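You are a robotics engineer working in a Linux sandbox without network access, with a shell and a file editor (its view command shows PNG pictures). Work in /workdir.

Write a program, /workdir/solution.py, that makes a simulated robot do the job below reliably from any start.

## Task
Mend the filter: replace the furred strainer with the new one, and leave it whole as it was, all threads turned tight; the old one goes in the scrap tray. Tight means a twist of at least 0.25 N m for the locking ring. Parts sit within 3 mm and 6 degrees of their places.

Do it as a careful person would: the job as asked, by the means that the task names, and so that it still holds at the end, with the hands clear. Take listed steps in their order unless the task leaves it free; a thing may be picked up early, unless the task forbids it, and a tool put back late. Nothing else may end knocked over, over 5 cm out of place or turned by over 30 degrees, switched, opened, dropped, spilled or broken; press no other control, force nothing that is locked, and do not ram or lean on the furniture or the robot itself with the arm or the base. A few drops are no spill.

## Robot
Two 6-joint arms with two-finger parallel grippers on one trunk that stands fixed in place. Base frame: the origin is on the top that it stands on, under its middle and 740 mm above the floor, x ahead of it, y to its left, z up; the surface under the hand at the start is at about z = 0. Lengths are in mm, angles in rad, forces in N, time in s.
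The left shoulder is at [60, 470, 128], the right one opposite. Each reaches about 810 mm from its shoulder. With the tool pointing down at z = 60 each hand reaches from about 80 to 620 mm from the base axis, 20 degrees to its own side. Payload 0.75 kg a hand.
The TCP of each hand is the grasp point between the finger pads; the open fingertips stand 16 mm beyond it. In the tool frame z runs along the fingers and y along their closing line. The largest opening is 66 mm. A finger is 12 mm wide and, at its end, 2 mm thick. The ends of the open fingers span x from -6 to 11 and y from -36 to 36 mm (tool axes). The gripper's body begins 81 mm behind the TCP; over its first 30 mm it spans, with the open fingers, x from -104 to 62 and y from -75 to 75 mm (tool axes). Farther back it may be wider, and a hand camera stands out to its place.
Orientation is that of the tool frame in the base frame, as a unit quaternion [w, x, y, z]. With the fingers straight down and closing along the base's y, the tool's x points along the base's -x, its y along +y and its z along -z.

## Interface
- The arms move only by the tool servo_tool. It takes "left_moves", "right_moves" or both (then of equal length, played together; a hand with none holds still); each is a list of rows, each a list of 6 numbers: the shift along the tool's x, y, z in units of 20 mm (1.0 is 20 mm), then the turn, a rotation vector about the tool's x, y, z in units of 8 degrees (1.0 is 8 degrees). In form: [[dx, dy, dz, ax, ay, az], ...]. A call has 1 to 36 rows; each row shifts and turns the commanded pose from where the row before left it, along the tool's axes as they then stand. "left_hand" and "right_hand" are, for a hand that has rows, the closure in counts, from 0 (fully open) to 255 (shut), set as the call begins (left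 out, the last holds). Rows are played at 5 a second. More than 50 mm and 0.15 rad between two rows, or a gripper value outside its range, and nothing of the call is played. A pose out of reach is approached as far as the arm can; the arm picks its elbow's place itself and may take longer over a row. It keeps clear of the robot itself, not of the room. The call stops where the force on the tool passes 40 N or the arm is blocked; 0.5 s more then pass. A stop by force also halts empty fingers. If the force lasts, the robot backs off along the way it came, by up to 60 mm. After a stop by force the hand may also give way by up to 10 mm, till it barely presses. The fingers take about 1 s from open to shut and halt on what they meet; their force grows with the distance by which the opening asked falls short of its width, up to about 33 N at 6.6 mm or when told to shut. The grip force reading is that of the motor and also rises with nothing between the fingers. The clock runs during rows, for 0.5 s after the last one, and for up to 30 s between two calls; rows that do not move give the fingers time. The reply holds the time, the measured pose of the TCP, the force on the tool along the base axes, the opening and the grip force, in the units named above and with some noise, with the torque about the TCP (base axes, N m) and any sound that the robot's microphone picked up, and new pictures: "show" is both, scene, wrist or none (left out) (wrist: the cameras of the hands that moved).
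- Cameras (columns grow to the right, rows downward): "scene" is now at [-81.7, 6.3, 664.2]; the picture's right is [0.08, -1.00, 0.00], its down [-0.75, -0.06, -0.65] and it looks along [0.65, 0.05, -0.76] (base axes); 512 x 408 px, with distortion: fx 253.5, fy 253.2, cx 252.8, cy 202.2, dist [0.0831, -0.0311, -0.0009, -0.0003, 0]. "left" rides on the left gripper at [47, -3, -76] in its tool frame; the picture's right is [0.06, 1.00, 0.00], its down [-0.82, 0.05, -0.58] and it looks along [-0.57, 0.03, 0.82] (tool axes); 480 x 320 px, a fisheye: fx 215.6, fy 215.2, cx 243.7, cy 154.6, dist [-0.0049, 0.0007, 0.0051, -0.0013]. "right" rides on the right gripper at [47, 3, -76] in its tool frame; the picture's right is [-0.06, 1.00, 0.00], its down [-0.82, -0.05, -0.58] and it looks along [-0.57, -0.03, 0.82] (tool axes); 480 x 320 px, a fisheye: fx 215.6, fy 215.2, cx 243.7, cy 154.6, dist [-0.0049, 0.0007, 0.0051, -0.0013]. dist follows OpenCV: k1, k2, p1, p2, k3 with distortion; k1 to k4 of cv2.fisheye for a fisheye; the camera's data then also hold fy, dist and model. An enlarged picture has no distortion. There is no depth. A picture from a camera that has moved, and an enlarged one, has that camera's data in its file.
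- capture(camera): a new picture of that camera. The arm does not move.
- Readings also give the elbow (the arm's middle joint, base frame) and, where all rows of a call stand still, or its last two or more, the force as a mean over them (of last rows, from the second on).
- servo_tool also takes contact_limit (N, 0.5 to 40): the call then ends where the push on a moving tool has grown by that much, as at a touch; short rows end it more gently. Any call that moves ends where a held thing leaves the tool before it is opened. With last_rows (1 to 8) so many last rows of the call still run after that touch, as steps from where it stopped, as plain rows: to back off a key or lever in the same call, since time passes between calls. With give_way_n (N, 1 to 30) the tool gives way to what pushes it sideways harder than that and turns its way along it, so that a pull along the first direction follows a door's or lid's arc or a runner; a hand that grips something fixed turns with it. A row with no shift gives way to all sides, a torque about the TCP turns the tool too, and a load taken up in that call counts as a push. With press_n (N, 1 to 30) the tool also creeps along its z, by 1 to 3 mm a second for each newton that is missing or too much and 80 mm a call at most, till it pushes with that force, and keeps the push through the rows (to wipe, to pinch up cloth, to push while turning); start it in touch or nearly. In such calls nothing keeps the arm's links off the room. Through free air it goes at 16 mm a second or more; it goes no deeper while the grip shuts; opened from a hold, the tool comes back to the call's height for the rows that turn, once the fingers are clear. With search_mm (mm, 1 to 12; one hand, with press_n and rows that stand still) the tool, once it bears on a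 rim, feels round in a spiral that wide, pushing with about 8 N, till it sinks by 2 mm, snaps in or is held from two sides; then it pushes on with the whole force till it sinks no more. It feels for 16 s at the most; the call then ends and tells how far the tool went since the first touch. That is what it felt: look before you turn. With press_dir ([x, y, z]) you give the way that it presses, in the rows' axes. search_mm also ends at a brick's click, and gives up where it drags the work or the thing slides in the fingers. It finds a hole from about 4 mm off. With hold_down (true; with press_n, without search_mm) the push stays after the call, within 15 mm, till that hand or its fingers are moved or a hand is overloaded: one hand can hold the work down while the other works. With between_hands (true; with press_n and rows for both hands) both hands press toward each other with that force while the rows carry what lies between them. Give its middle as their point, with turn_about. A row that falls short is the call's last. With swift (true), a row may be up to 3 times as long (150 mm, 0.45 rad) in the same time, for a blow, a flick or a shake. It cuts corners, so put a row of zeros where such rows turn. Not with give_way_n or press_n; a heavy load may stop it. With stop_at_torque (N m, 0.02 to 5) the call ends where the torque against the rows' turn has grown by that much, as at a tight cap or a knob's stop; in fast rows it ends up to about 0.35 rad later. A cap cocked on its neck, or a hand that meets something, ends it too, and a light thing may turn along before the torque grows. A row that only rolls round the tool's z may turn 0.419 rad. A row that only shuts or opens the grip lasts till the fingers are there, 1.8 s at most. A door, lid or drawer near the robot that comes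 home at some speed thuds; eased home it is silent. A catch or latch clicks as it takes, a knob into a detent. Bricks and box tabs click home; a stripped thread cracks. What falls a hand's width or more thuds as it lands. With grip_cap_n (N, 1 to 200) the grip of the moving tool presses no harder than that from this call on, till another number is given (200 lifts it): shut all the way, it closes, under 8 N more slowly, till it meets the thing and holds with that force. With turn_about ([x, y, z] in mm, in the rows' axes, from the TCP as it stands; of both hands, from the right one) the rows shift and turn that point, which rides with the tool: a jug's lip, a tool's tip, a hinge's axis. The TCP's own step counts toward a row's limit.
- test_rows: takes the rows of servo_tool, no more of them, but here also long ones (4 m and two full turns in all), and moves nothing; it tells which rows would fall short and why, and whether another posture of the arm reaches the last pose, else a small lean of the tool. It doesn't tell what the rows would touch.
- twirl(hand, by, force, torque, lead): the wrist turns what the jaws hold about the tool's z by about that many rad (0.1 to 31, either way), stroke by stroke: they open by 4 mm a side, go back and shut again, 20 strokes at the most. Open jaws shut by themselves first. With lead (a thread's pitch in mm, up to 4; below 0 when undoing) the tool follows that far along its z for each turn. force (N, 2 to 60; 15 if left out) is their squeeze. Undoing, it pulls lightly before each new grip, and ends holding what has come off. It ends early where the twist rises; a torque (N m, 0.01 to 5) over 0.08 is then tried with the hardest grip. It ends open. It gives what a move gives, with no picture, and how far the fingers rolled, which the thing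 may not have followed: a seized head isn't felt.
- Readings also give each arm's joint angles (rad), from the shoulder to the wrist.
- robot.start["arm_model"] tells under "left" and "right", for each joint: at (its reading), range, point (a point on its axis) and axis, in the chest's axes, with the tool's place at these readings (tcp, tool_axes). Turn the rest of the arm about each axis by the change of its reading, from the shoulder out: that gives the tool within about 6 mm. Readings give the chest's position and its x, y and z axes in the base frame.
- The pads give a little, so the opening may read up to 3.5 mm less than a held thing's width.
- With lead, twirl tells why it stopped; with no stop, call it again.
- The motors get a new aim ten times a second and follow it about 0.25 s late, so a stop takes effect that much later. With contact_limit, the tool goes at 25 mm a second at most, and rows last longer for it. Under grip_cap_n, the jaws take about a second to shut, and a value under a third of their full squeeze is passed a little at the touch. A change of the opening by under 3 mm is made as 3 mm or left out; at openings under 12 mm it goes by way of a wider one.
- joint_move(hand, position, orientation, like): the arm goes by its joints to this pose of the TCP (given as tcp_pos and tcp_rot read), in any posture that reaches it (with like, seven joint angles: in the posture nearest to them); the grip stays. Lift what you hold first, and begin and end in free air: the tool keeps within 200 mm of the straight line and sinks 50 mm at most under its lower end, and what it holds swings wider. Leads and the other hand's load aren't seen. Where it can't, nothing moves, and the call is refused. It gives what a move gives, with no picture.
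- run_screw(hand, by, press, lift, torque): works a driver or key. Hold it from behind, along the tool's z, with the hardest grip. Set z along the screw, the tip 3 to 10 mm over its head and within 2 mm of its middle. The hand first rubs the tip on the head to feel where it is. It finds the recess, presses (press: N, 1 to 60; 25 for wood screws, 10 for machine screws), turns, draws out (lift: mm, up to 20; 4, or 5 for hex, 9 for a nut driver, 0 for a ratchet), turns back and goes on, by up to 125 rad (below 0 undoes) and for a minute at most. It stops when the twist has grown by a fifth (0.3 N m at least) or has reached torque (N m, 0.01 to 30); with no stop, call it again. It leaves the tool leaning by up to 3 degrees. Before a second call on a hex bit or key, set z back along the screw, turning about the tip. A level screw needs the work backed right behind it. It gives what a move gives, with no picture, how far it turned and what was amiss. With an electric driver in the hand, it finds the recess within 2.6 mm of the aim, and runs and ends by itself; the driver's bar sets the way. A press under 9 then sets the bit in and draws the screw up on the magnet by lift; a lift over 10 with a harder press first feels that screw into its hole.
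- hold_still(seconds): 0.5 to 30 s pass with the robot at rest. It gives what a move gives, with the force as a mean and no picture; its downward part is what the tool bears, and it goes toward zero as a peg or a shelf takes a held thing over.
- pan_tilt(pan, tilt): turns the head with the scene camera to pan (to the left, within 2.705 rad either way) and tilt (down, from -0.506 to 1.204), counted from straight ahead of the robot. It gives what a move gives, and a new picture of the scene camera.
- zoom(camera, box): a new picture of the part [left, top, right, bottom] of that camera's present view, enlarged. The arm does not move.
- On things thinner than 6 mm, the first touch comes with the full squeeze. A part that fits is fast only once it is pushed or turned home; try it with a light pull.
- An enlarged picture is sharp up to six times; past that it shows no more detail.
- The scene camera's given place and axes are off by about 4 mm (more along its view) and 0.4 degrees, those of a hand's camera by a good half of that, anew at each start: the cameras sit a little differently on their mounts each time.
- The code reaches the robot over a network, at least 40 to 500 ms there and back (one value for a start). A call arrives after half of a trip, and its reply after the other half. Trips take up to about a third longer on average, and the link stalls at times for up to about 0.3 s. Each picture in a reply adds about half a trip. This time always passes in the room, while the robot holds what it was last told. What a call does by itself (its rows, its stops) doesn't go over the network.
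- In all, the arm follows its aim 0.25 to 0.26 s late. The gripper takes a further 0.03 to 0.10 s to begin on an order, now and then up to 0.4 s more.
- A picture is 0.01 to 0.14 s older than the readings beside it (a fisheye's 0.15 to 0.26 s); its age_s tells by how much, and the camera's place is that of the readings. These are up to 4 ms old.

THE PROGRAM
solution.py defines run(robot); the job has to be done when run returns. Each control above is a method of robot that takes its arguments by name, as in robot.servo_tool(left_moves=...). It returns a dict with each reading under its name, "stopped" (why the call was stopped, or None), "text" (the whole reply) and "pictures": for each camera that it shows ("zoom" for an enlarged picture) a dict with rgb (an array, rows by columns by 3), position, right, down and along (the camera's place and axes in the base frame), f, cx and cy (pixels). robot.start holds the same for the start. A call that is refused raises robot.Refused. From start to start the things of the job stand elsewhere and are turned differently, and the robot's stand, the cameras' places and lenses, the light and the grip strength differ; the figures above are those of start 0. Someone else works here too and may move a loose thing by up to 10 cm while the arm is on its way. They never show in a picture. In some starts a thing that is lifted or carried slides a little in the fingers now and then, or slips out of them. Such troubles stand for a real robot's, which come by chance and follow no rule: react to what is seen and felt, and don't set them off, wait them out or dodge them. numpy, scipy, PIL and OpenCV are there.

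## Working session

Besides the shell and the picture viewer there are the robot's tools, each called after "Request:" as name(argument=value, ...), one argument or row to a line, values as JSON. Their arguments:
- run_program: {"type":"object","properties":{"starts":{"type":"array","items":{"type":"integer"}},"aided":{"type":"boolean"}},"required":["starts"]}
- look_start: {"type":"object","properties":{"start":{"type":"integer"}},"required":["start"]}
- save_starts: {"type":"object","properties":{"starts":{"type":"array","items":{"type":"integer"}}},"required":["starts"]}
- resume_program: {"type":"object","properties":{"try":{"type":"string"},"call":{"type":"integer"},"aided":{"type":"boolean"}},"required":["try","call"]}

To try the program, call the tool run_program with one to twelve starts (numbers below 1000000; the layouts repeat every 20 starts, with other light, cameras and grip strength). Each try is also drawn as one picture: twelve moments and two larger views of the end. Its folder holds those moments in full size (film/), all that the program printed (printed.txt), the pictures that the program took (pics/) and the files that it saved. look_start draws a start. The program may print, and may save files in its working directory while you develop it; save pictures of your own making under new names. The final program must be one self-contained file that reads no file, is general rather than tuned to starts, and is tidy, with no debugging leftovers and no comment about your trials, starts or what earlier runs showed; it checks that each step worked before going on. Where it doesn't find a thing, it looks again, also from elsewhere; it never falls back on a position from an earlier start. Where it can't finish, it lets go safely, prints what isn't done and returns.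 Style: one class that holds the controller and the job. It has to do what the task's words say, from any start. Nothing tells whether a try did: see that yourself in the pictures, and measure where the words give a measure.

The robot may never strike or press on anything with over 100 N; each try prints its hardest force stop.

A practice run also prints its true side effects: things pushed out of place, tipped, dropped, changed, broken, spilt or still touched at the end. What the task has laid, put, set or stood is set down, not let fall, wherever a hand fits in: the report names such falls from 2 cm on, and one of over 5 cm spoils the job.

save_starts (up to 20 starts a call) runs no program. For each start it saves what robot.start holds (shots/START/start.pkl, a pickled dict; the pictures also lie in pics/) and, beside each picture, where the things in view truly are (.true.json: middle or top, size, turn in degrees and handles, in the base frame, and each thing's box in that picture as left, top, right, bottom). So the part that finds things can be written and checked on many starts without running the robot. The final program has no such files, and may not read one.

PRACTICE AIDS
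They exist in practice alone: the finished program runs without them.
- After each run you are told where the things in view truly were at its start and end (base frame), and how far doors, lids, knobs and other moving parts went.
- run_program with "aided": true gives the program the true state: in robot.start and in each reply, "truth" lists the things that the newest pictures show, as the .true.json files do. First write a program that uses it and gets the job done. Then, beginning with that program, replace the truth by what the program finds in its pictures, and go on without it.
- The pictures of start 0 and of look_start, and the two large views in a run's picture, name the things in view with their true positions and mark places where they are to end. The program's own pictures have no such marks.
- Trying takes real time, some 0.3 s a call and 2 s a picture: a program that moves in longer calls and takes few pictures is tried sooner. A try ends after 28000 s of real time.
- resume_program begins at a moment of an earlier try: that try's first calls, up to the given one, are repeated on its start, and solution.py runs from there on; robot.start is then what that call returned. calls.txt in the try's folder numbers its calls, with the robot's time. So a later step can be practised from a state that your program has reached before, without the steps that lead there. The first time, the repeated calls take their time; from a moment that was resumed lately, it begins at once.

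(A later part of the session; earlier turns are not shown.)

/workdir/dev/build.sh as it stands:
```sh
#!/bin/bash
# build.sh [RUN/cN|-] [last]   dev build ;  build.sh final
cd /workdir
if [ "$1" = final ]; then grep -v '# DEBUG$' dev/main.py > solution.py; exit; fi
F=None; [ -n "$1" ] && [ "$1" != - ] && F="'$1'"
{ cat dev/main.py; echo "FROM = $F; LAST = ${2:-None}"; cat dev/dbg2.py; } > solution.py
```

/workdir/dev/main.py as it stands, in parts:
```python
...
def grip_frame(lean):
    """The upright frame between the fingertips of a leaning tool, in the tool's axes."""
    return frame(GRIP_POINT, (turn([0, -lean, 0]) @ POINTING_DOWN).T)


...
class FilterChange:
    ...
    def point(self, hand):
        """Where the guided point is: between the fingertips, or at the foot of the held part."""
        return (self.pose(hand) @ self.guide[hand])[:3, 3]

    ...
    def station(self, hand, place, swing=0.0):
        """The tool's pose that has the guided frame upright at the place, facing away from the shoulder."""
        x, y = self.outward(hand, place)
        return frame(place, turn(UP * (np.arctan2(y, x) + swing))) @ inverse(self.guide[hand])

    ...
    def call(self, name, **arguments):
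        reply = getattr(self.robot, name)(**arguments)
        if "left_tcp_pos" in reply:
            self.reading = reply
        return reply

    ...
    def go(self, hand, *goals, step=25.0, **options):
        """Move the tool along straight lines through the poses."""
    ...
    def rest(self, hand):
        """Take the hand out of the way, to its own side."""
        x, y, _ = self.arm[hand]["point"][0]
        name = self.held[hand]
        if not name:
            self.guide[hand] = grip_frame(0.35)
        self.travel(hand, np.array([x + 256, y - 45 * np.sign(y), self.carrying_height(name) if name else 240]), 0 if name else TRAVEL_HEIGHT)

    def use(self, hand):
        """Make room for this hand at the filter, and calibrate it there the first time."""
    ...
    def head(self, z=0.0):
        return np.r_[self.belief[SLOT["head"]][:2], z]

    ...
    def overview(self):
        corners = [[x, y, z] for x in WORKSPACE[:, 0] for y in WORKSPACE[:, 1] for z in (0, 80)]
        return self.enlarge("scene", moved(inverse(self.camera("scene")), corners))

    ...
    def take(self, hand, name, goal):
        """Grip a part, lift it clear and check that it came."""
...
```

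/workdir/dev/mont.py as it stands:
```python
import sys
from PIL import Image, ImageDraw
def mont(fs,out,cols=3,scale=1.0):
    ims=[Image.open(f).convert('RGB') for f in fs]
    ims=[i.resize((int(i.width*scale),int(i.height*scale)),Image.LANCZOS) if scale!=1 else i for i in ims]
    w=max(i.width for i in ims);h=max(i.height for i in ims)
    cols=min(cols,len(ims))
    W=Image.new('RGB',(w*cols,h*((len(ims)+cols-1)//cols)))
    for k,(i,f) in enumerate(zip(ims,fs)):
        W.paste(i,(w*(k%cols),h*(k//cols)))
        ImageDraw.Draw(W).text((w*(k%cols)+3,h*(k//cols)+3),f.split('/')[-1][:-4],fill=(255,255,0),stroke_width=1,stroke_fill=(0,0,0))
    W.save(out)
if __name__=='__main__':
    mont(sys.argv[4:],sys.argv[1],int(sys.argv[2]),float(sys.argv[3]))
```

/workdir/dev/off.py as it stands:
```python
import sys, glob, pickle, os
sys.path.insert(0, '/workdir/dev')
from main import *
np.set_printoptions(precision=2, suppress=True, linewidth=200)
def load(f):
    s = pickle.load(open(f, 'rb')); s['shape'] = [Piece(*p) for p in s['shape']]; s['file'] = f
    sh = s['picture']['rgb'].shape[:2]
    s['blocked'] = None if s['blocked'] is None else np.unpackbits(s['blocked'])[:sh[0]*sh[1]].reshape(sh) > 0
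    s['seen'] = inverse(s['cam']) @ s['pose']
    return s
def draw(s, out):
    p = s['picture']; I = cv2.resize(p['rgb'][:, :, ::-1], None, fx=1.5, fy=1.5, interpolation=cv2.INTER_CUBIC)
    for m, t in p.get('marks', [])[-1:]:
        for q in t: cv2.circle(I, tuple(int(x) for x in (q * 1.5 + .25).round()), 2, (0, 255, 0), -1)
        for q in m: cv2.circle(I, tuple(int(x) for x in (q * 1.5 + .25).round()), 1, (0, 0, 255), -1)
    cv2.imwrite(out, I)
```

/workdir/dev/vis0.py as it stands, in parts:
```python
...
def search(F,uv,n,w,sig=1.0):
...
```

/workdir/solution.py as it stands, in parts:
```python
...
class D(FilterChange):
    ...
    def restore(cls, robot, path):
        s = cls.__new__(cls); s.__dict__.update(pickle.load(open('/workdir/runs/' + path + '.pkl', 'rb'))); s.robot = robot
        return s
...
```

```bash
cd /workdir && python3 - <<'E'
import sys; sys.path.insert(0,'dev')
from off import *
for n in (243,254,263):
    s=load('runs/025_start10/sights/%d.pkl'%n); print(n, s['cam'][:3,3], s['picture']['position'], s['picture']['rgb'].shape, s['picture']['f'])
for r in sorted(glob.glob('runs/025_start*')):
    L=open(r+'/printed.txt').read().split('\n')
    print(r)
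    for i,l in enumerate(L):
        if ' part ' in l and 'err' in l and ('sight left' in L[i-1] or 'sight right' in L[i-1]):
            import re
            m=re.search(r'part (.*?) \[(.*?)\] tilt \[(.*?)\] err \[(.*?)\] true tilt (\S+)',l)
            z=float(m[2].split()[2])
            ch=re.search(r'\[(\d+)\] sight \w+ \w+ \[(.*?)\] \[(.*?)\] (\S+)',L[i-1])
            c=np.array(ch[2].split(),float); e=np.array(m[4].split(),float)
            if np.abs(c[:3]).max()>6 or np.abs(c[3:5]).max()>3 or np.abs(e).max()>4 or float(ch[4])<0.6: print('   ',ch[1],m[1],'z %.0f'%z,'change',c,'share',ch[4],'err',e,'tt',m[5])
E
```

```text
243 [ 363.86 -172.75  134.34] [ 359.7 -173.5  135.6] (480, 480, 3) 394.2
254 [ 205.11 -126.01  303.56] [ 200.5 -127.6  305.2] (480, 480, 3) 577.0
263 [ 200.61 -122.32  303.65] [ 196.3 -123.6  305.4] (480, 480, 3) 577.4
runs/025_start1
    115 bowl z 32 change [-0.66  0.17 -1.67  0.2  -0.45  0.  ] share 0.84 err [-2.19  4.2   1.27] tt 1
    125 bowl z -0 change [ 1.33  0.04 -2.11  0.16 -0.59 -0.  ] share 0.92 err [-2.51  4.3  -0.11] tt 0
    186 new strainer z 4 change [-6.51  2.72  1.86  0.15  0.22  0.  ] share 0.98 err [-1.05  0.79 -0.14] tt 0
    219 cap z 1 change [-2.59  0.69 -0.91  0.   -0.04  0.  ] share 1.0 err [-3.68  4.39  0.59] tt 0
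    222 cap z 0 change [ 0.07 -0.1  -1.69  0.01 -0.01 -0.  ] share 1.0 err [-3.6   4.29 -0.19] tt 0
    247 bowl z 1 change [-2.69  0.66 -0.81  0.06 -0.44 -0.  ] share 0.88 err [-5.07  5.05  1.18] tt 0
    250 bowl z 1 change [-0.33  0.08 -1.18  0.1  -0.41 -0.  ] share 0.88 err [-5.37  5.09  0.82] tt 0
runs/025_start10
runs/025_start11
    186 new strainer z 0 change [  3.59 -12.99  -1.95   0.14   0.1    0.  ] share 0.96 err [ 1.77 -1.14 -3.95] tt 0
runs/025_start12
runs/025_start13
    94 ring z 51 change [-0.11  0.31 -0.3   0.2   0.06 -0.  ] share 0.89 err [-1.34 -4.43 -0.8 ] tt 0
    109 bowl z 33 change [ 1.77  0.2  -2.05  0.24 -2.09  0.  ] share 0.92 err [-2.38 -4.26 -1.47] tt 0
    121 bowl z -1 change [-1.65  0.34 -2.69 -0.26 -0.47  0.  ] share 0.84 err [-2.37 -5.09 -0.69] tt 0
    136 cap z 34 change [-0.45  0.08  0.37 -0.01 -0.29 -0.  ] share 1.0 err [-2.28 -4.51 -1.07] tt 0
    148 cap z -1 change [-0.75 -0.1  -3.05 -0.01 -0.    0.  ] share 1.0 err [-1.66 -4.67 -1.55] tt 0
    187 new strainer z 4 change [-0.93 -6.99  1.85  0.05  0.1  -0.  ] share 1.0 err [ 0.53 -2.66 -0.15] tt 0
    201 new strainer z 93 change [ 1.1  -0.07 -0.81 -0.19 -0.89 -0.  ] share 1.0 err [ 0.38 -4.03 -0.11] tt 1
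runs/025_start2
    242 cap z -4 change [-2.49 -0.35 -5.53 -0.03  0.02  0.  ] share 1.0 err [ 1.18  2.88 -4.03] tt 0
    272 bowl z -5 change [-0.25 -2.38 -7.17 -0.38 -0.26  0.  ] share 0.77 err [-0.9   0.16 -5.17] tt 0
    275 bowl z -5 change [ 0.11  0.71 -6.55 -0.32  0.05 -0.  ] share 0.86 err [-0.53  0.82 -4.55] tt 0
    286 bowl z 170 change [-0.42 -0.02  0.18 -0.03 -0.68 -0.  ] share 0.83 err [ 3.18  4.43 -5.61] tt 1
runs/025_start3
    99 ring z 50 change [ 0.31  0.25 -1.47  0.17  0.32 -0.  ] share 0.93 err [ 4.62 -0.85 -1.97] tt 0
    114 bowl z 35 change [-0.98  0.31  0.3   0.23  0.58 -0.  ] share 0.92 err [ 4.72 -1.99 -0.08] tt 1
    125 bowl z 1 change [-1.34  0.7  -1.49  0.11  0.39  0.  ] share 0.89 err [ 4.88 -2.51  0.51] tt 0
    176 cap z 40 change [-1.23  0.06  2.15  0.02 -1.78 -0.  ] share 1.0 err [ 6.06 -4.   -0.12] tt 1
    187 cap z 2 change [-0.74  0.06  0.14  0.   -0.   -0.  ] share 1.0 err [ 4.68 -2.95  1.64] tt 0
    209 old strainer z 39 change [ 1.09  0.01  2.22  0.18 -0.63  0.  ] share 1.0 err [ 4.71 -2.46  0.93] tt 2
    219 old strainer z 10 change [ 0.14  1.09  8.38  0.12 -0.01 -0.  ] share 0.84 err [ 5.06 -1.92  6.38] tt 0
    222 new strainer z 1 change [ 2.62 -8.57 -1.48  0.03  0.    0.  ] share 1.0 err [ 5.96 -2.74 -3.48] tt 0
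    225 new strainer z 3 change [0.18 0.68 0.98 0.09 0.   0.  ] share 1.0 err [ 6.15 -2.1  -1.02] tt 0
    235 new strainer z 95 change [-0.8   0.42  1.45  0.24  0.35  0.  ] share 0.97 err [ 5.43 -3.81  0.85] tt 1
    255 new strainer z 56 change [-0.07 -0.01 -1.92  0.22  0.16  0.  ] share 1.0 err [ 4.68 -2.48 -1.92] tt 0
    257 cap z -4 change [ 0.4   1.9  -6.42  0.01 -0.01  0.  ] share 1.0 err [ 5.07 -1.05 -4.92] tt 0
    260 cap z -2 change [ 0.31 -0.03 -4.02  0.02 -0.02  0.  ] share 1.0 err [ 5.38 -1.08 -2.52] tt 0
    269 cap z 164 change [ 0.26  0.09  1.19 -0.   -0.13 -0.  ] share 1.0 err [ 4.01 -1.95 -0.87] tt 1
    284 cap z 127 change [ 0.14 -0.09 -1.45  0.09  0.08  0.  ] share 1.0 err [ 4.87 -2.75 -1.95] tt 0
    286 bowl z -4 change [ 4.01 -5.5  -5.72 -0.06  0.14  0.  ] share 0.89 err [ 4.52 -1.5  -3.72] tt 0
    289 bowl z 1 change [ 0.74  1.12 -1.27  0.08  0.27 -0.  ] share 0.71 err [ 5.37 -0.5   0.73] tt 0
    346 bowl z 52 change [ 0.13  0.06 -2.11 -0.2   0.21  0.  ] share 0.85 err [ 5.22 -2.73 -2.11] tt 0
    491 ring z 46 change [-0.07 -0.44  0.5   0.22  0.06 -0.  ] share 0.79 err [ 4.33 -3.34  1.  ] tt 0
runs/025_start4
    100 ring z 50 change [ 0.09 -0.07 -0.53  0.52  0.24 -0.  ] share 0.96 err [ 5.04  3.81 -1.03] tt 0
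    113 bowl z 32 change [-0.73  0.09 -0.05 -0.01 -0.93 -0.  ] share 0.86 err [ 4.42  1.85 -0.69] tt 1
    140 cap z 37 change [-0.42  0.11  1.05  0.   -1.01 -0.  ] share 0.95 err [5.87 3.38 0.25] tt 1
    152 cap z 0 change [-0.71  0.27 -1.61 -0.01 -0.02  0.  ] share 1.0 err [ 5.52  3.18 -0.11] tt 0
    175 old strainer z 40 change [ 1.93  0.08  0.06  0.1  -1.22  0.  ] share 1.0 err [ 8.81  4.55 -0.53] tt 2
    187 old strainer z 3 change [-1.62 -1.24  1.25 -0.17  0.14  0.  ] share 1.0 err [ 8.55  4.86 -0.75] tt 0
    190 new strainer z 2 change [ 0.09  0.62  0.07 -0.07  0.1  -0.  ] share 1.0 err [ 4.93  2.49 -1.93] tt 0
    193 new strainer z 4 change [0.41 0.81 1.5  0.07 0.1  0.  ] share 1.0 err [ 5.34  3.2  -0.5 ] tt 0
    204 new strainer z 100 change [0.4  0.28 1.13 0.05 0.01 0.  ] share 1.0 err [6.65 4.68 0.97] tt 0
    220 new strainer z 57 change [ 0.27 -0.1  -0.82  0.07 -0.04  0.  ] share 1.0 err [ 7.1   4.6  -0.82] tt 0
    222 cap z -3 change [ 1.61  0.86 -4.51 -0.02 -0.04  0.  ] share 1.0 err [ 7.13  4.05 -3.01] tt 0
    225 cap z -1 change [ 0.47  0.33 -3.12 -0.02 -0.02 -0.  ] share 1.0 err [ 7.6   4.38 -1.62] tt 0
    235 cap z 161 change [-0.99  0.21 -0.23  0.09 -0.37 -0.  ] share 1.0 err [ 6.19  5.82 -0.05] tt 1
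    249 cap z 128 change [-0.39  0.25 -0.22 -0.03 -0.28 -0.  ] share 0.98 err [ 6.29  5.21 -0.72] tt 0
    251 bowl z -3 change [ 1.43  0.59 -5.33  0.19 -0.03  0.  ] share 0.92 err [ 4.9   3.65 -3.33] tt 0
    254 bowl z -2 change [ 0.98  0.02 -3.54  0.05 -0.15  0.  ] share 0.85 err [ 5.78  3.79 -1.54] tt 0
    265 bowl z 175 change [-0.21  0.5  -0.03  0.35 -0.02 -0.  ] share 0.78 err [ 4.63  6.   -1.56] tt 0
    320 bowl z 53 change [-0.3   0.21 -1.42 -0.23  0.36 -0.  ] share 0.86 err [ 6.78  5.18 -1.42] tt 0
    457 ring z 45 change [ 0.43  0.06  0.17 -0.01  0.03  0.  ] share 0.75 err [6.73 5.21 0.67] tt 0
runs/025_start5
runs/025_start7
runs/025_start8
    107 ring z 51 change [ 0.63  0.45 -0.08 -0.26  0.4  -0.  ] share 0.75 err [-6.47 -2.49 -0.58] tt 0
    120 bowl z 36 change [-0.15 -0.36 -0.24 -0.26 -1.12  0.  ] share 0.8 err [-6.84 -1.17  0.53] tt 1
    131 bowl z 0 change [-0.05  0.2  -1.51 -0.08 -0.32 -0.  ] share 0.77 err [-6.7  -1.73  0.49] tt 0
    144 cap z 36 change [-0.47 -0.05  0.47 -0.05 -0.75 -0.  ] share 1.0 err [-6.21 -1.76 -0.17] tt 1
    156 cap z -0 change [ 0.02 -0.3  -2.4   0.02  0.02  0.  ] share 1.0 err [-5.82 -0.89 -0.9 ] tt 0
    175 old strainer z 39 change [ 0.35 -0.49  0.45 -0.38  0.32 -0.  ] share 1.0 err [-4.35 -1.13  0.19] tt 1
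    186 old strainer z 4 change [-1.99 -0.53  2.15  0.21  0.24  0.  ] share 1.0 err [-4.34 -0.67  0.15] tt 0
    193 new strainer z 2 change [-3.35  1.11 -0.27  0.21 -0.19  0.  ] share 0.98 err [-6.28  0.67 -2.27] tt 0
    196 new strainer z 3 change [-0.66  0.23  0.61  0.32 -0.14 -0.  ] share 0.96 err [-6.91  0.82 -1.39] tt 0
    207 new strainer z 92 change [ 0.25  0.15  0.99 -0.01  0.18  0.  ] share 0.89 err [-5.8   0.63  0.83] tt 1
    221 new strainer z 57 change [-0.08 -0.43 -0.59 -0.13 -0.08  0.  ] share 1.0 err [-6.6   0.21 -0.59] tt 0
    224 cap z -2 change [ 0.35  0.49 -3.86  0.03  0.03  0.  ] share 1.0 err [-5.47 -0.4  -2.36] tt 0
    227 cap z -1 change [-0.17 -0.   -3.42  0.03  0.05  0.  ] share 1.0 err [-5.64 -0.4  -1.92] tt 0
    236 cap z 162 change [-0.16  0.    0.97  0.   -0.53 -0.  ] share 1.0 err [-6.34 -1.06  0.8 ] tt 1
    249 cap z 128 change [ 0.14  0.04 -0.09 -0.01 -0.05  0.  ] share 1.0 err [-6.03 -0.73 -0.59] tt 0
    251 bowl z -2 change [ 0.63  2.07 -3.8   0.07 -0.39  0.  ] share 0.79 err [-6.12  0.22 -1.8 ] tt 0
    254 bowl z -0 change [-0.51 -1.06 -2.46 -0.11 -0.31  0.  ] share 0.76 err [-6.56 -0.69 -0.46] tt 0
    264 bowl z 176 change [ 0.3  -1.29 -0.36 -1.22 -1.27 -0.  ] share 0.92 err [-7.98 -3.11 -2.26] tt 1
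    314 bowl z 52 change [ 0.18  0.64 -1.9   1.22 -0.6  -0.  ] share 0.88 err [-5.58  0.05 -1.92] tt 0
    452 ring z 44 change [ 0.3   0.92 -1.2  -0.6  -0.01 -0.  ] share 0.84 err [-6.55 -1.17 -0.7 ] tt 0
runs/025_start9
    108 ring z 51 change [ 0.19 -0.03 -0.29  0.23  0.43 -0.  ] share 0.89 err [ 4.48 -2.72 -0.79] tt 0
    124 bowl z 35 change [-0.19  0.68 -1.04  0.64 -0.62  0.  ] share 0.89 err [ 5.41 -0.87 -0.77] tt 1
    135 bowl z -1 change [-0.57 -0.02 -2.95  0.31 -0.34  0.  ] share 0.81 err [ 5.48 -1.22 -0.95] tt 0
    182 old strainer z 38 change [ 0.35 -0.1   0.11 -0.05 -0.13  0.  ] share 1.0 err [ 0.74 -4.12  0.51] tt 0
    194 old strainer z 4 change [-0.29 -0.05  1.61 -0.01 -0.04 -0.  ] share 1.0 err [ 1.05 -4.9  -0.39] tt 0
    197 new strainer z 4 change [-2.68 -0.86  1.86  0.11  0.05  0.  ] share 0.96 err [ 5.12 -1.56 -0.14] tt 0
    200 new strainer z 4 change [-0.05  0.06  1.85  0.08  0.02  0.  ] share 0.96 err [ 5.05 -1.47 -0.15] tt 0
```

```bash
cd /workdir && awk '/===== take off the cap/{f=1} /===== scrap/{f=0} f' runs/025_start3/printed.txt | cut -c1-200 | head -70; grep -n -B8 -A12 "TROUBLE" runs/025_start9/printed.txt | cut -c1-200
```

```text
===== take off the cap
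[127] sight left blue [ 0.03 -0.1  -3.38  0.19  0.14  0.1 ] [0.12 0.2  0.34 0.1  0.07 0.16] 0.96 dbg/127_33.jpg
[127]   surprise 10.31 
      head [405.2   50.77] yaw 55.8 err [ 6.2  -3.23] -0.2 off [ -8.37  -2.61 -15.22  30.36 -11.92  42.33]
[130] sight left blue [-0.01  0.09  1.34 -0.15  0.06  0.  ] [0.11 0.21 0.28 0.09 0.07 0.14] 0.99 dbg/130_34.jpg
[130]   surprise 1.84 
      head [404.98  51.04] yaw 55.8 err [ 5.98 -2.96] -0.2 off [ -8.37  -0.33 -15.15  30.32 -11.72  41.95]
[131] settle 1 [0.71 0.17 1.29] 
[132] take cap 27.8 [ 1.2 -2.   6.9] 
TROUBLE trying to take off the cap: the fingers missed the cap
[137] sight scene blue [-1.01 -3.   -2.6   0.26 -0.3  -1.61] [0.59 0.73 1.23 0.27 0.24 0.19] 0.93 dbg/137_35.jpg
      part filter [401.98  57.53  -2.6 ] tilt [ 0.05 -0.4 ] err [ 3.    3.29 -3.1 ] true tilt 0
[138] sight scene red [  6.42 -10.91  -7.1    0.15   0.13  -5.5 ] [0.54 0.44 0.9  0.25 0.2  0.14] 1.0 dbg/138_36.jpg
      part scrap tray [ 338.46 -219.42   -7.1 ] tilt [ 0.15 -0.13] err [ 5.49 -0.45 -7.6 ] true tilt 0
[139] sight scene white [-2.11  0.02  0.04  0.26  0.06 -0.16] [ 1.65  0.17  2.41  0.21  0.34 11.31] 1.0 dbg/139_37.jpg
      part new strainer [274.27 258.79   0.04] tilt [ 0.2  -0.18] err [ 3.4   5.67 -3.96] true tilt 0
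[140] sight scene dark [ 0.25 -0.28 -0.56  0.5  -0.11 -0.99] [1.61 0.13 3.6  0.15 0.27 2.61] 0.86 dbg/140_38.jpg
      part bowl [140.36 163.91  -0.56] tilt [ 0.2  -0.47] err [ 0.53  3.51 -0.56] true tilt 0
CHECKPOINT c3 call 140 clock 253.0 real 470
===== take off the cap
[142] sight left blue [-4.34 -7.72  0.03 -0.08  0.03  0.03] [0.11 0.15 0.29 0.1  0.06 0.15] 0.99 dbg/142_39.jpg
[142]   surprise 1.44 
      head [405.62  50.05] yaw 55.7 err [ 6.62 -3.95] -0.3 off [ -8.47  -0.39 -15.24  30.34 -10.21  41.71]
[145] sight left blue [ 0.49  1.21  0.59  0.05 -0.02  0.14] [0.14 0.25 0.31 0.12 0.07 0.17] 1.0 dbg/145_40.jpg
[145]   surprise 3.3 
      head [405.72  50.51] yaw 55.9 err [ 6.72 -3.49] -0.1 off [ -8.92   1.73 -16.68  30.47 -11.87  41.4 ]
[149] settle 4 [-0.04 -0.32  1.87] 
[150] take cap 27.8 [ 2.8 -4.6  3.2] 
TROUBLE trying to take off the cap: the fingers missed the cap
[155] sight scene blue [-1.   -2.99 -2.62  0.24 -0.31 -1.61] [0.59 0.72 1.22 0.27 0.24 0.19] 0.93 dbg/155_41.jpg
      part filter [401.98  57.55  -2.62] tilt [ 0.03 -0.39] err [ 3.    3.3  -3.12] true tilt 0
[156] sight scene red [  6.43 -10.91  -7.12   0.14   0.12  -5.5 ] [0.54 0.44 0.9  0.25 0.2  0.14] 0.99 dbg/156_42.jpg
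      part scrap tray [ 338.47 -219.42   -7.12] tilt [ 0.15 -0.12] err [ 5.5  -0.44 -7.62] true tilt 0
[157] sight scene white [-2.02  0.02 -0.05  0.26  0.04 -0.06] [ 1.66  0.17  2.4   0.21  0.35 11.38] 1.0 dbg/157_43.jpg
      part new strainer [274.35 258.85  -0.05] tilt [ 0.19 -0.19] err [ 3.47  5.72 -4.05] true tilt 0
[158] sight scene dark [ 0.29 -0.27 -0.62  0.54 -0.13 -1.3 ] [1.59 0.13 3.59 0.15 0.26 2.84] 0.85 dbg/158_44.jpg
      part bowl [140.39 163.95  -0.62] tilt [ 0.2  -0.52] err [ 0.56  3.5  -0.63] true tilt 0
CHECKPOINT c3 call 158 clock 272.2 real 492
===== take off the cap
[160] sight left blue [-4.03 -6.4   0.68 -0.03  0.09  0.12] [0.11 0.17 0.29 0.09 0.07 0.16] 0.99 dbg/160_45.jpg
[160]   surprise 1.36 
      head [405.08  51.06] yaw 55.8 err [ 6.08 -2.94] -0.2 off [ -8.79   2.22 -15.52  29.35 -12.48  41.13]
[163] sight left blue [ 0.62 -0.52 -0.43 -0.03  0.01 -0.03] [0.11 0.2  0.26 0.08 0.06 0.13] 0.99 dbg/163_46.jpg
[163]   surprise 0.96 
      head [404.73  51.01] yaw 55.7 err [ 5.73 -2.99] -0.3 off [ -7.03   0.86 -14.75  29.37 -11.43  41.69]
[169] settle 6 [0.36 0.42 1.92] 
[170] take cap 24.6 [ 0.5  0.1 -0.6] 
[171] lift 3 [-0.23 -0.23  2.61] [-0.6 -0.5 -2.5] 
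[172] lift 7 [ 0.2  -0.88  6.55] [ 0.5 -0.8 -2.4] 
[173] lift 12 [ 0.33 -0.25 12.07] [-0.2 -0.5 -3.1] 
[176] sight left blue [-1.23  0.06  2.15  0.02 -1.78 -0.  ] [1.11 0.33 0.98 1.12 2.81 0.06] 1.0 dbg/176_47.jpg
      part cap [244.21  34.76  40.38] tilt [-1.22  1.81] err [ 6.06 -4.   -0.12] true tilt 1
[179] lower 7.29 [0.82 0.15 0.37] [-0.1 -0.3  1.9] 
[180] lower 4.79 [ 0.97 -0.41  0.27] [-0.1 -0.8  1.3] 
[181] lower 2.29 [ 0.59 -0.58  0.93] [-0.1 -0.7  1.6] 
[182] lower -0.21 [-0.29 -0.64 -0.08] [ 0.5 -1.   2.2] 
[183] lower -2.71 [ 0.41 -2.01  2.52] [ 0.7 -0.9  6.5] 
[187] sight left blue [-0.74  0.06  0.14  0.   -0.   -0.  ] [0.21 0.37 0.59 0.56 0.54 0.06] 1.0 dbg/187_48.jpg
      part cap [244.68  33.06   2.14] tilt [-0. -0.] err [ 4.68 -2.95  1.64] true tilt 0
CHECKPOINT c4 call 187 clock 301.9 real 531
237-[254] sight left blue [-0.15  0.16 -0.08 -0.21 -0.04 -0.03] [0.25 0.11 0.31 0.06 0.1  0.19] 0.98 dbg/254_55.jpg
238-[254]   surprise 2.88 
239-      head [197.36  45.36] yaw 132.6 err [ 2.36 -2.64] -0.4 off [  7.64   6.05  -8.71 -21.72 -13.38  80.49]
240-[255] sight left blue [ 0.03 -0.25  0.09  0.07 -0.06  0.  ] [0.22 0.41 0.54 1.48 1.19 0.06] 1.0 dbg/255_56.jpg
241-      part cap [197.39  45.11 128.09] tilt [-0.06 -0.07] err [ 2.38 -1.9  -0.41] true tilt 0
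242-CHECKPOINT c7 call 255 clock 411.6 real 694
243-===== fit the bowl
244-[257] sight left dark [-5.19  7.74 -0.46  0.4  -0.78 -0.  ] [0.24 0.32 0.81 0.46 0.33 0.06] 0.49 dbg/257_57.jpg
245:TROUBLE trying to fit the bowl: the bowl is not where it was
246-[262] sight scene blue [ 4.06 10.83  0.02  0.15  0.19 -4.5 ] [0.27 0.35 0.94 0.3  0.31 0.15] 0.91 dbg/262_58.jpg
247-      part filter [199.68  44.76   0.02] tilt [-0.02  0.24] err [ 4.67 -3.09 -0.48] true tilt 0
248-[263] sight scene red [ 5.37 -6.74 -1.63 -0.31  0.37 -1.13] [0.56 0.36 0.86 0.25 0.2  0.15] 1.0 dbg/263_59.jpg
249-      part scrap tray [ 356.61 -165.54   -1.63] tilt [0.31 0.38] err [ 7.67 -5.45 -2.13] true tilt 0
250-[264] sight scene dark [ 3.79 -1.34 -3.27  0.16 -0.2  -0.06] [ 1.21  0.13  1.61  0.17  0.29 11.38] 0.9 dbg/264_60.jpg
251-      part bowl [367.99 107.57  -3.27] tilt [-0.16 -0.2 ] err [ 7.86 -2.6  -3.27] true tilt 0
252-[265] sight scene rust [-6.14 -2.38  0.75 -0.1   0.13 -0.91] [2.29 0.17 3.03 0.23 0.36 8.46] 1.0 dbg/265_61.jpg
253-      part old strainer [ 365.41 -164.19    0.75] tilt [0.16 0.05] err [ 7.52 -6.15 -3.25] true tilt 0
254-CHECKPOINT c7 call 265 clock 422.2 real 706
255-===== fit the bowl
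256-[267] sight left dark [-4.17  0.54 -2.47  0.11 -0.27  0.  ] [0.17 0.26 0.5  0.29 0.24 0.06] 0.8 dbg/267_62.jpg
257-      part bowl [363.82 108.11  -0.47] tilt [-0.27 -0.11] err [ 3.59 -1.98 -0.48] true tilt 0
```

```bash
cd /workdir && ls runs/025_start10/film runs/025_start10 | head -40; ls runs/025_start10/pics | tail -20; python3 dev/mont.py /tmp/m.png 3 0.6 runs/025_start10/dbg/243_56.jpg runs/025_start10/dbg/254_57.jpg runs/025_start10/dbg/263_62.jpg
```

```text
runs/025_start10:
c0.pkl
c1.pkl
c2.pkl
c3.pkl
c4.pkl
c5.pkl
c6.pkl
c7.pkl
calls.txt
dbg
film
film.png
lag.txt
pics
printed.txt
sights
solution.py

runs/025_start10/film:
00_0s.png
01_22s.png
02_42s.png
03_71s.png
04_102s.png
05_132s.png
06_157s.png
07_209s.png
08_265s.png
09_331s.png
10_387s.png
11_454s.png
298_zoom.json
298_zoom.png
299_zoom.json
299_zoom.png
301_zoom.json
301_zoom.png
302_zoom.json
302_zoom.png
305_zoom.json
305_zoom.png
306_zoom.json
306_zoom.png
307_zoom.json
307_zoom.png
308_zoom.json
308_zoom.png
311_zoom.json
311_zoom.png
312_zoom.json
312_zoom.png
```

View /tmp/m.png

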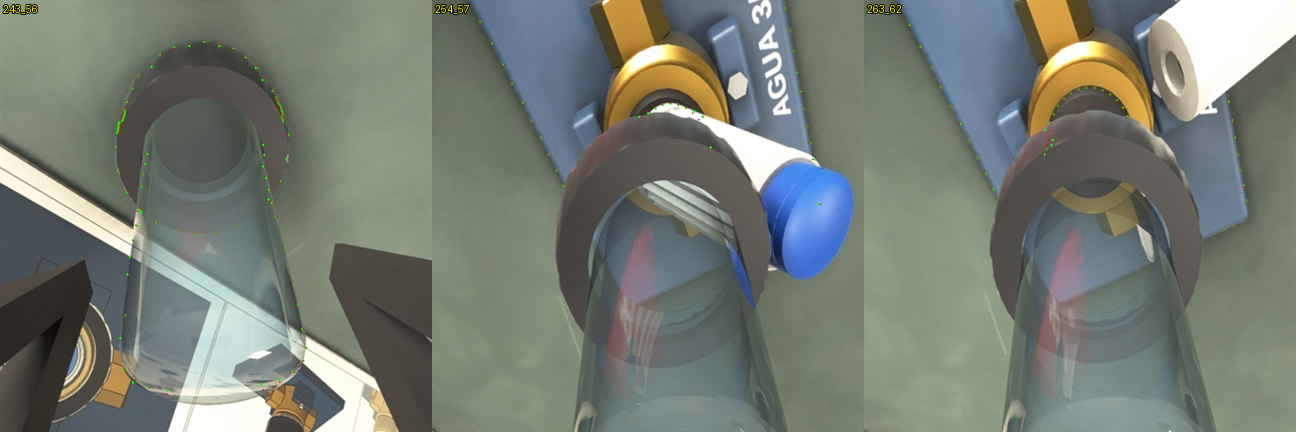

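```bash
cd /workdir; python3 - <<'E'
import sys; sys.path.insert(0,'dev')
from off import *
for r in sorted(glob.glob('runs/025_start*')):
    last={}
    print(r, end=': ')
    for f in sorted(glob.glob(r+'/sights/*.pkl')):
        s=pickle.load(open(f,'rb'))
        for k,t in s['truth'].items():
            c=np.array(t['centre'])
            if k in last and np.linalg.norm(c-last[k])>12 and k not in ('filter bowl','locking ring','centring cap','furred strainer') and not (k=='new strainer' and (c[2]>60 or last[k][2]>60)): print(f[-7:-4],k,last[k],c,end='; ')
            last[k]=c
    print(list(last))
E
ls runs/025_start9/pics | head -12; python3 dev/mont.py /tmp/m.png 3 0.9 runs/025_start9/dbg/257_57.jpg $(ls runs/025_start9/pics/*zoom.png | sed -n 3p) $(ls runs/025_start3/pics/*zoom.png | sed -n 3p)
```

```text
runs/025_start1: 000_left.json
000_left.png
000_right.json
000_right.png
000_scene.json
000_scene.png
003_zoom.json
003_zoom.png
007_zoom.json
007_zoom.png
008_scene.json
008_scene.pngTraceback (most recent call last):
  File "<stdin>", line 9, in <module>
KeyError: 'centre'
```

View /tmp/m.png

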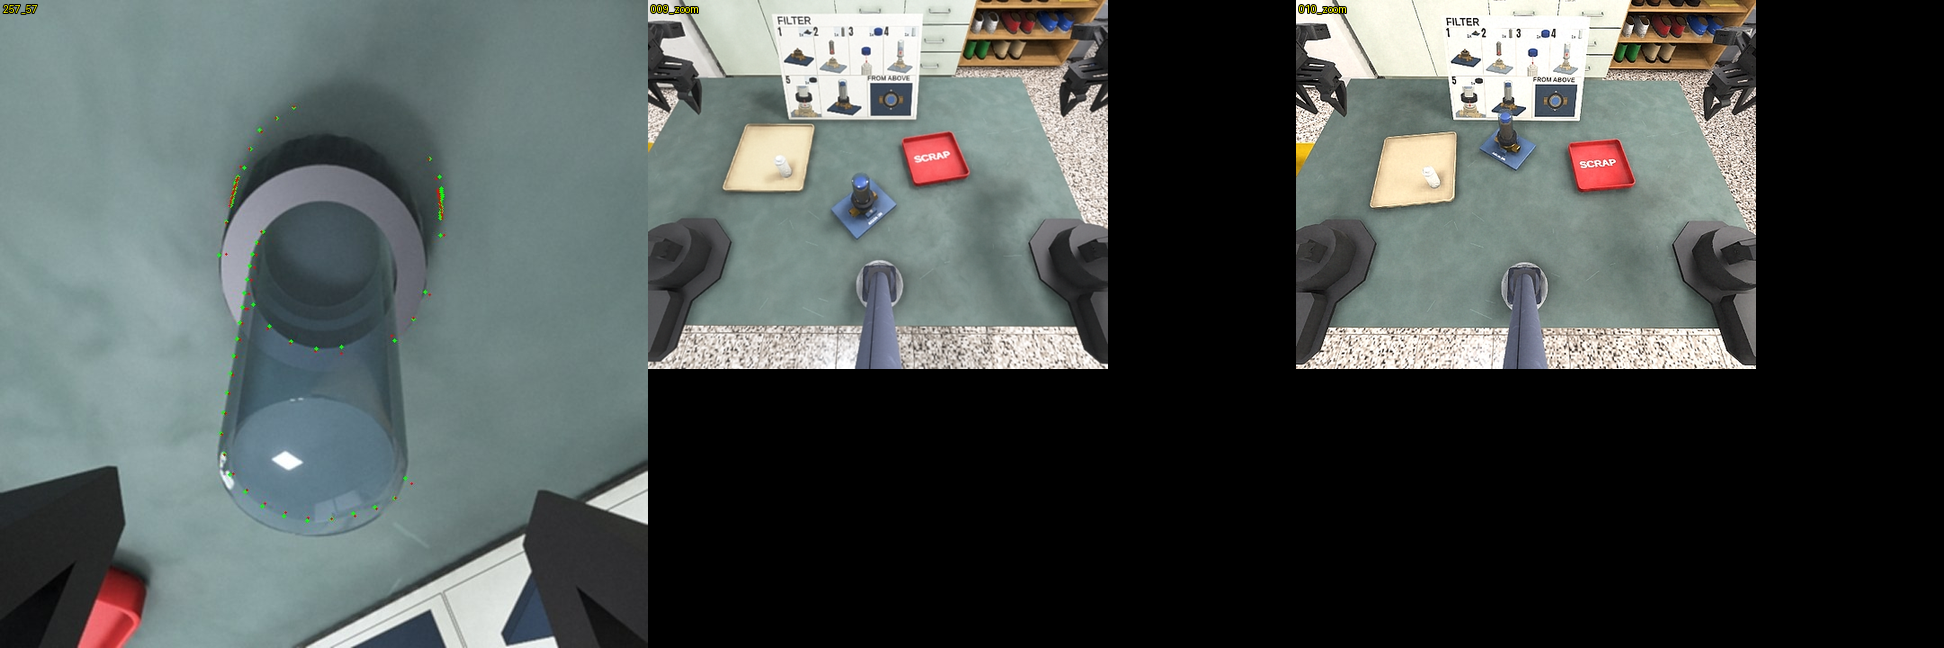

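```bash
cd /workdir && python3 - <<'E'
import sys; sys.path.insert(0,'dev')
from off import *
for r in sorted(glob.glob('runs/025_start*')):
    last={}
    print(r, end=': ')
    for f in sorted(glob.glob(r+'/sights/*.pkl')):
        s=pickle.load(open(f,'rb'))
        for k,t in s['truth'].items():
            if 'centre' not in t: continue
            c=np.array(t['centre'])
            if k in last and np.linalg.norm(c-last[k])>12 and k not in ('filter bowl','locking ring','centring cap','furred strainer') and not (k=='new strainer' and (c[2]>60 or last[k][2]>60)): print(f[-7:-4],k,last[k],c,end='; ')
            last[k]=c
    print()
for k,t in s['truth'].items(): print(t)
E
ls shots | head -30; cat runs/025_start9/pics/009_zoom.json
```

```text
runs/025_start1: 
runs/025_start10: 
runs/025_start11: 
runs/025_start12: 
runs/025_start13: 
runs/025_start2: 
runs/025_start3: 
runs/025_start4: 
runs/025_start5: 
runs/025_start7: 
runs/025_start8: 
runs/025_start9: 
{'name': 'inlet filter head', 'centre': [194.0, 51.0, 36.0], 'size': [140.0, 110.0, 71.0], 'yaw': -47.0, 'tilt': 0, 'foot_top_z': [0.0, 71.0]}
{'name': 'new strainer', 'centre': [194.0, 50.0, 97.0], 'size': [30.0, 30.0, 78.0], 'yaw': -122.0, 'tilt': 0, 'foot_top_z': [58.0, 136.0]}
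{'name': 'centring cap', 'centre': [194.0, 50.0, 136.0], 'size': [26.0, 26.0, 15.0], 'yaw': -48.0, 'tilt': 0, 'foot_top_z': [128.0, 143.0]}
{'name': 'filter bowl', 'centre': [194.0, 50.0, 103.0], 'size': [47.0, 47.0, 98.0], 'yaw': -46.0, 'tilt': 0, 'foot_top_z': [54.0, 152.0]}
{'name': 'locking ring', 'centre': [194.0, 51.0, 55.0], 'size': [58.0, 58.0, 19.0], 'yaw': 129.0, 'tilt': 0, 'foot_top_z': [45.0, 64.0]}
{'name': 'furred strainer', 'centre': [358.0, -158.0, 43.0], 'size': [30.0, 30.0, 78.0], 'yaw': -76.0, 'tilt': 0, 'foot_top_z': [4.0, 82.0]}
{'name': 'scrap', 'top': [349.0, -160.0, 4.0], 'size': [154.0, 154.0], 'yaw': -79.0}
{'name': 'cartridge tray', 'centre': [361.0, 322.0, 7.0], 'size': [220.0, 240.0, 14.0], 'yaw': -91.0, 'tilt': 0, 'foot_top_z': [0.0, 14.0]}
{'name': 'scrap tray', 'centre': [349.0, -160.0, 13.0], 'size': [160.0, 160.0, 25.0], 'yaw': -79.0, 'tilt': 0, 'foot_top_z': [0.0, 25.0]}
{'name': 'filter leaflet', 'centre': [605.0, 90.0, 133.0], 'size': [420.0, 193.0, 265.0], 'yaw': -90.0, 'tilt': 0, 'foot_top_z': [0.0, 265.0]}
0
1
10
11
12
13
14
15
16
17
18
19
2
3
4
5
6
7
8
9
{"position": [-89.7, -0.1, 653.7], "right": [-0.0014, -1.0, 0.0], "down": [-0.8422, 0.0012, -0.5392], "along": [0.5392, -0.0008, -0.8422], "f": 292.2, "cx": 256.6, "cy": 185.8, "age_s": 0.123}
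```

```bash
cd /workdir && cp dev/main.py dev/main_025.py && grep CHECKPOINT runs/025_start8/printed.txt runs/025_start1/printed.txt | head -24 && cat > dev/x26.py <<'E'

def run(robot):
    d = D.restore(robot, '025_start8/c2')
    import io, contextlib
    log = open('log.txt', 'w')
    def show(name):
        d.call('hold_still', seconds=4.0)
        r = d.call('capture', camera='scene')
        print(name, [(t['name'], t['centre'], t['tilt']) for t in r['truth'] if t['name'] in ('filter bowl', 'locking ring', 'centring cap', 'furred strainer', 'new strainer')])
    for name, goal in (('bowl', d.spots['bowl']), ('cap', d.spots['cap']), ('old strainer', d.places['scrap tray']), ('new strainer', d.head())):
        hand = d.user[name]
        with contextlib.redirect_stdout(log):
            d.use(hand)
            d.take(hand, name, goal)
            here = d.point(hand)
            way = np.r_[goal[:2], here[2]] - here
            d.go(hand, d.station(hand, here + 0.5 * way))
            r = d.go(hand, d.station(hand, here + 0.9 * way), **{hand + '_hand': 0})
            d.held[hand] = None
            d.guide[hand] = grip_frame(0.35)
            d.rest(hand)
        print('dropped at', (here + 0.6 * way).round(), r)
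        show(name)
    d.overview()
E
dev/build.sh - && cat dev/x26.py >> solution.py
```

```text
runs/025_start8/printed.txt:CHECKPOINT c0 call 0 clock 0.0 real 0
runs/025_start8/printed.txt:CHECKPOINT c1 call 11 clock 12.9 real 16
runs/025_start8/printed.txt:CHECKPOINT c2 call 107 clock 239.2 real 495
runs/025_start8/printed.txt:CHECKPOINT c3 call 131 clock 265.5 real 544
runs/025_start8/printed.txt:CHECKPOINT c4 call 156 clock 290.6 real 581
runs/025_start8/printed.txt:CHECKPOINT c5 call 186 clock 321.6 real 620
runs/025_start8/printed.txt:CHECKPOINT c6 call 221 clock 361.7 real 669
runs/025_start8/printed.txt:CHECKPOINT c7 call 249 clock 396.4 real 713
runs/025_start8/printed.txt:CHECKPOINT c8 call 314 clock 456.3 real 869
runs/025_start8/printed.txt:CHECKPOINT c9 call 452 clock 691.6 real 1430
runs/025_start1/printed.txt:CHECKPOINT c0 call 0 clock 0.0 real 0
runs/025_start1/printed.txt:CHECKPOINT c1 call 11 clock 16.5 real 20
runs/025_start1/printed.txt:CHECKPOINT c2 call 102 clock 255.4 real 467
runs/025_start1/printed.txt:CHECKPOINT c3 call 125 clock 290.5 real 530
runs/025_start1/printed.txt:CHECKPOINT c4 call 151 clock 327.3 real 575
runs/025_start1/printed.txt:CHECKPOINT c5 call 179 clock 365.8 real 626
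runs/025_start1/printed.txt:CHECKPOINT c6 call 216 clock 419.2 real 690
runs/025_start1/printed.txt:CHECKPOINT c7 call 245 clock 464.7 real 746
runs/025_start1/printed.txt:CHECKPOINT c8 call 315 clock 555.6 real 950
runs/025_start1/printed.txt:CHECKPOINT c9 call 461 clock 835.3 real 1595
```

Request:
resume_program(
  try="025_start8",
  call=107,
  aided=true,
)

```text
start 8: the program crashed; ended at 272 s after 23 calls; force stops 0; side effects: wf old is still touched; picture: runs/026_start8/film.png
truly, at the start (base frame, mm): inlet filter head middle [157.0, -46.0, 36.0], turned -63.0 degrees; new strainer middle [190.0, 232.0, 43.0], turned -103.0 degrees; centring cap middle [157.0, -46.0, 136.0], turned -63.0 degrees; filter bowl middle [157.0, -46.0, 103.0], turned -63.0 degrees; locking ring middle [157.0, -46.0, 54.0], turned -63.0 degrees; furred strainer middle [157.0, -46.0, 97.0], turned -63.0 degrees; scrap top [326.0, -255.0, 4.0], turned -85.0 degrees; scrap tray middle [326.0, -255.0, 13.0], turned -85.0 degrees; cartridge tray middle [261.0, 272.0, 7.0], turned -103.0 degrees; filter leaflet middle [556.0, -6.0, 133.0], turned -89.0 degrees
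truly, at the end (base frame, mm): inlet filter head middle [156.0, -56.0, 36.0], turned -65.0 degrees; new strainer middle [190.0, 232.0, 43.0], turned -103.0 degrees; centring cap middle [158.0, -54.0, 136.0], turned -58.0 degrees; filter bowl middle [36.0, -77.0, 26.0], turned 160.0 degrees; locking ring middle [28.0, -96.0, 29.0], turned -18.0 degrees; furred strainer middle [157.0, -55.0, 97.0], turned -57.0 degrees; scrap top [326.0, -255.0, 4.0], turned -85.0 degrees; scrap tray middle [326.0, -255.0, 13.0], turned -85.0 degrees; cartridge tray middle [261.0, 272.0, 7.0], turned -103.0 degrees; filter leaflet middle [556.0, -6.0, 133.0], turned -89.0 degrees
dropped at [ 102. -130.  167.] None
bowl [('new strainer', [190.0, 232.0, 43.0], 0), ('centring cap', [157.0, -55.0, 136.0], 0), ('filter bowl', [36.0, -77.0, 26.0], 99), ('locking ring', [28.0, -96.0, 29.0], 91), ('furred strainer', [157.0, -55.0, 97.0], 0)]
Traceback (most recent call last):
  File "solution.py", line 1080, in run
    d.take(hand, name, goal)
    ~~~~~~^^^^^^^^^^^^^^^^^^
  File "solution.py", line 867, in take
    raise RuntimeError("the fingers missed the %s" % name)
RuntimeError: the fingers missed the cap
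```

```bash
cd /workdir && tail -12 runs/026_start8/log.txt | cut -c1-200; grep -h "take cap" runs/02[345]*/printed.txt; ls runs/026_start8/pics | tail -5
```

```text
[115] lift 3 [ 0.58 -0.31  1.37] [ 0.9  5.3 -0.8] 
[116] lift 7 [0.13 0.57 5.92] [ 1.2 -0.6 -2.8] 
[117] lift 12 [ 0.78  1.43 11.07] [ 0.5 -0.5 -3. ] 
[120] TEXT servo_tool ['heard: thud']
[125] sight right blue [-0.24  0.26 -0.71  0.17  0.   -0.05] [0.12 0.12 0.24 0.07 0.07 0.14] 0.99 dbg/125_32.jpg
[125]   surprise 1.13 
      head [150.22 -56.93] yaw 115.1 err [-5.78 -0.93] 0.1 off [ 25.05   9.96  -8.8  -77.45  36.18 -44.15]
[128] sight right blue [ 0.3  -0.52  0.9  -0.08 -0.07  0.07] [0.11 0.11 0.21 0.07 0.07 0.12] 1.0 dbg/128_33.jpg
[128]   surprise 0.79 
      head [150.28 -56.81] yaw 115.2 err [-5.72 -0.81] 0.2 off [ 25.25  11.36  -8.08 -77.28  35.98 -43.57]
[129] settle 1 [ 0.32 -0.05  0.42] 
[130] take cap 28.1 [-0.8 -0.9  0.7] 
[245] take cap 24.5 [ 1.9 -0.7  0.9] 
[134] take cap 24.8 [3.5 4.8 0.6] 
[224] take cap 24.8 [-1.1 -1.7 -0.1] 
[125] take cap 25.0 [ 0.7 -1.9  1.7] 
[216] take cap 25.0 [ 0.9  0.8 -0.4] 
[132] take cap 24.6 [ 0.9 -2.2  0.6] 
[225] take cap 24.6 [ 1.9 -3.6  0.4] 
[130] take cap 24.8 [ 2.5 -3.4  0.3] 
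[224] take cap 24.6 [0.8 1.7 0.8] 
[147] take cap 24.8 [ 0.4 -0.6  0.7] 
[247] take cap 24.6 [-1.4  3.   0.3] 
[132] take cap 27.8 [ 1.2 -2.   6.9] 
[150] take cap 27.8 [ 2.8 -4.6  3.2] 
[170] take cap 24.6 [ 0.5  0.1 -0.6] 
[262] take cap 24.6 [1.1 1.5 3.9] 
[134] take cap 25.0 [ 1.8 -2.1  0.1] 
[228] take cap 24.6 [-0.1 -1.9  0.2] 
[138] take cap 24.8 [1.  0.2 4.6] 
[229] take cap 24.8 [-2.4 -3.4  0.3] 
[144] take cap 25.1 [ 0.6 -3.9  0.5] 
[235] take cap 25.1 [0.  0.1 6.7] 
154_scene.png
156_zoom.json
156_zoom.png
159_zoom.json
159_zoom.png
```

```bash
cd /workdir && python3 dev/mont.py /tmp/m.png 1 2.0 runs/026_start8/pics/154_scene.png
```

```text
(no output)
```

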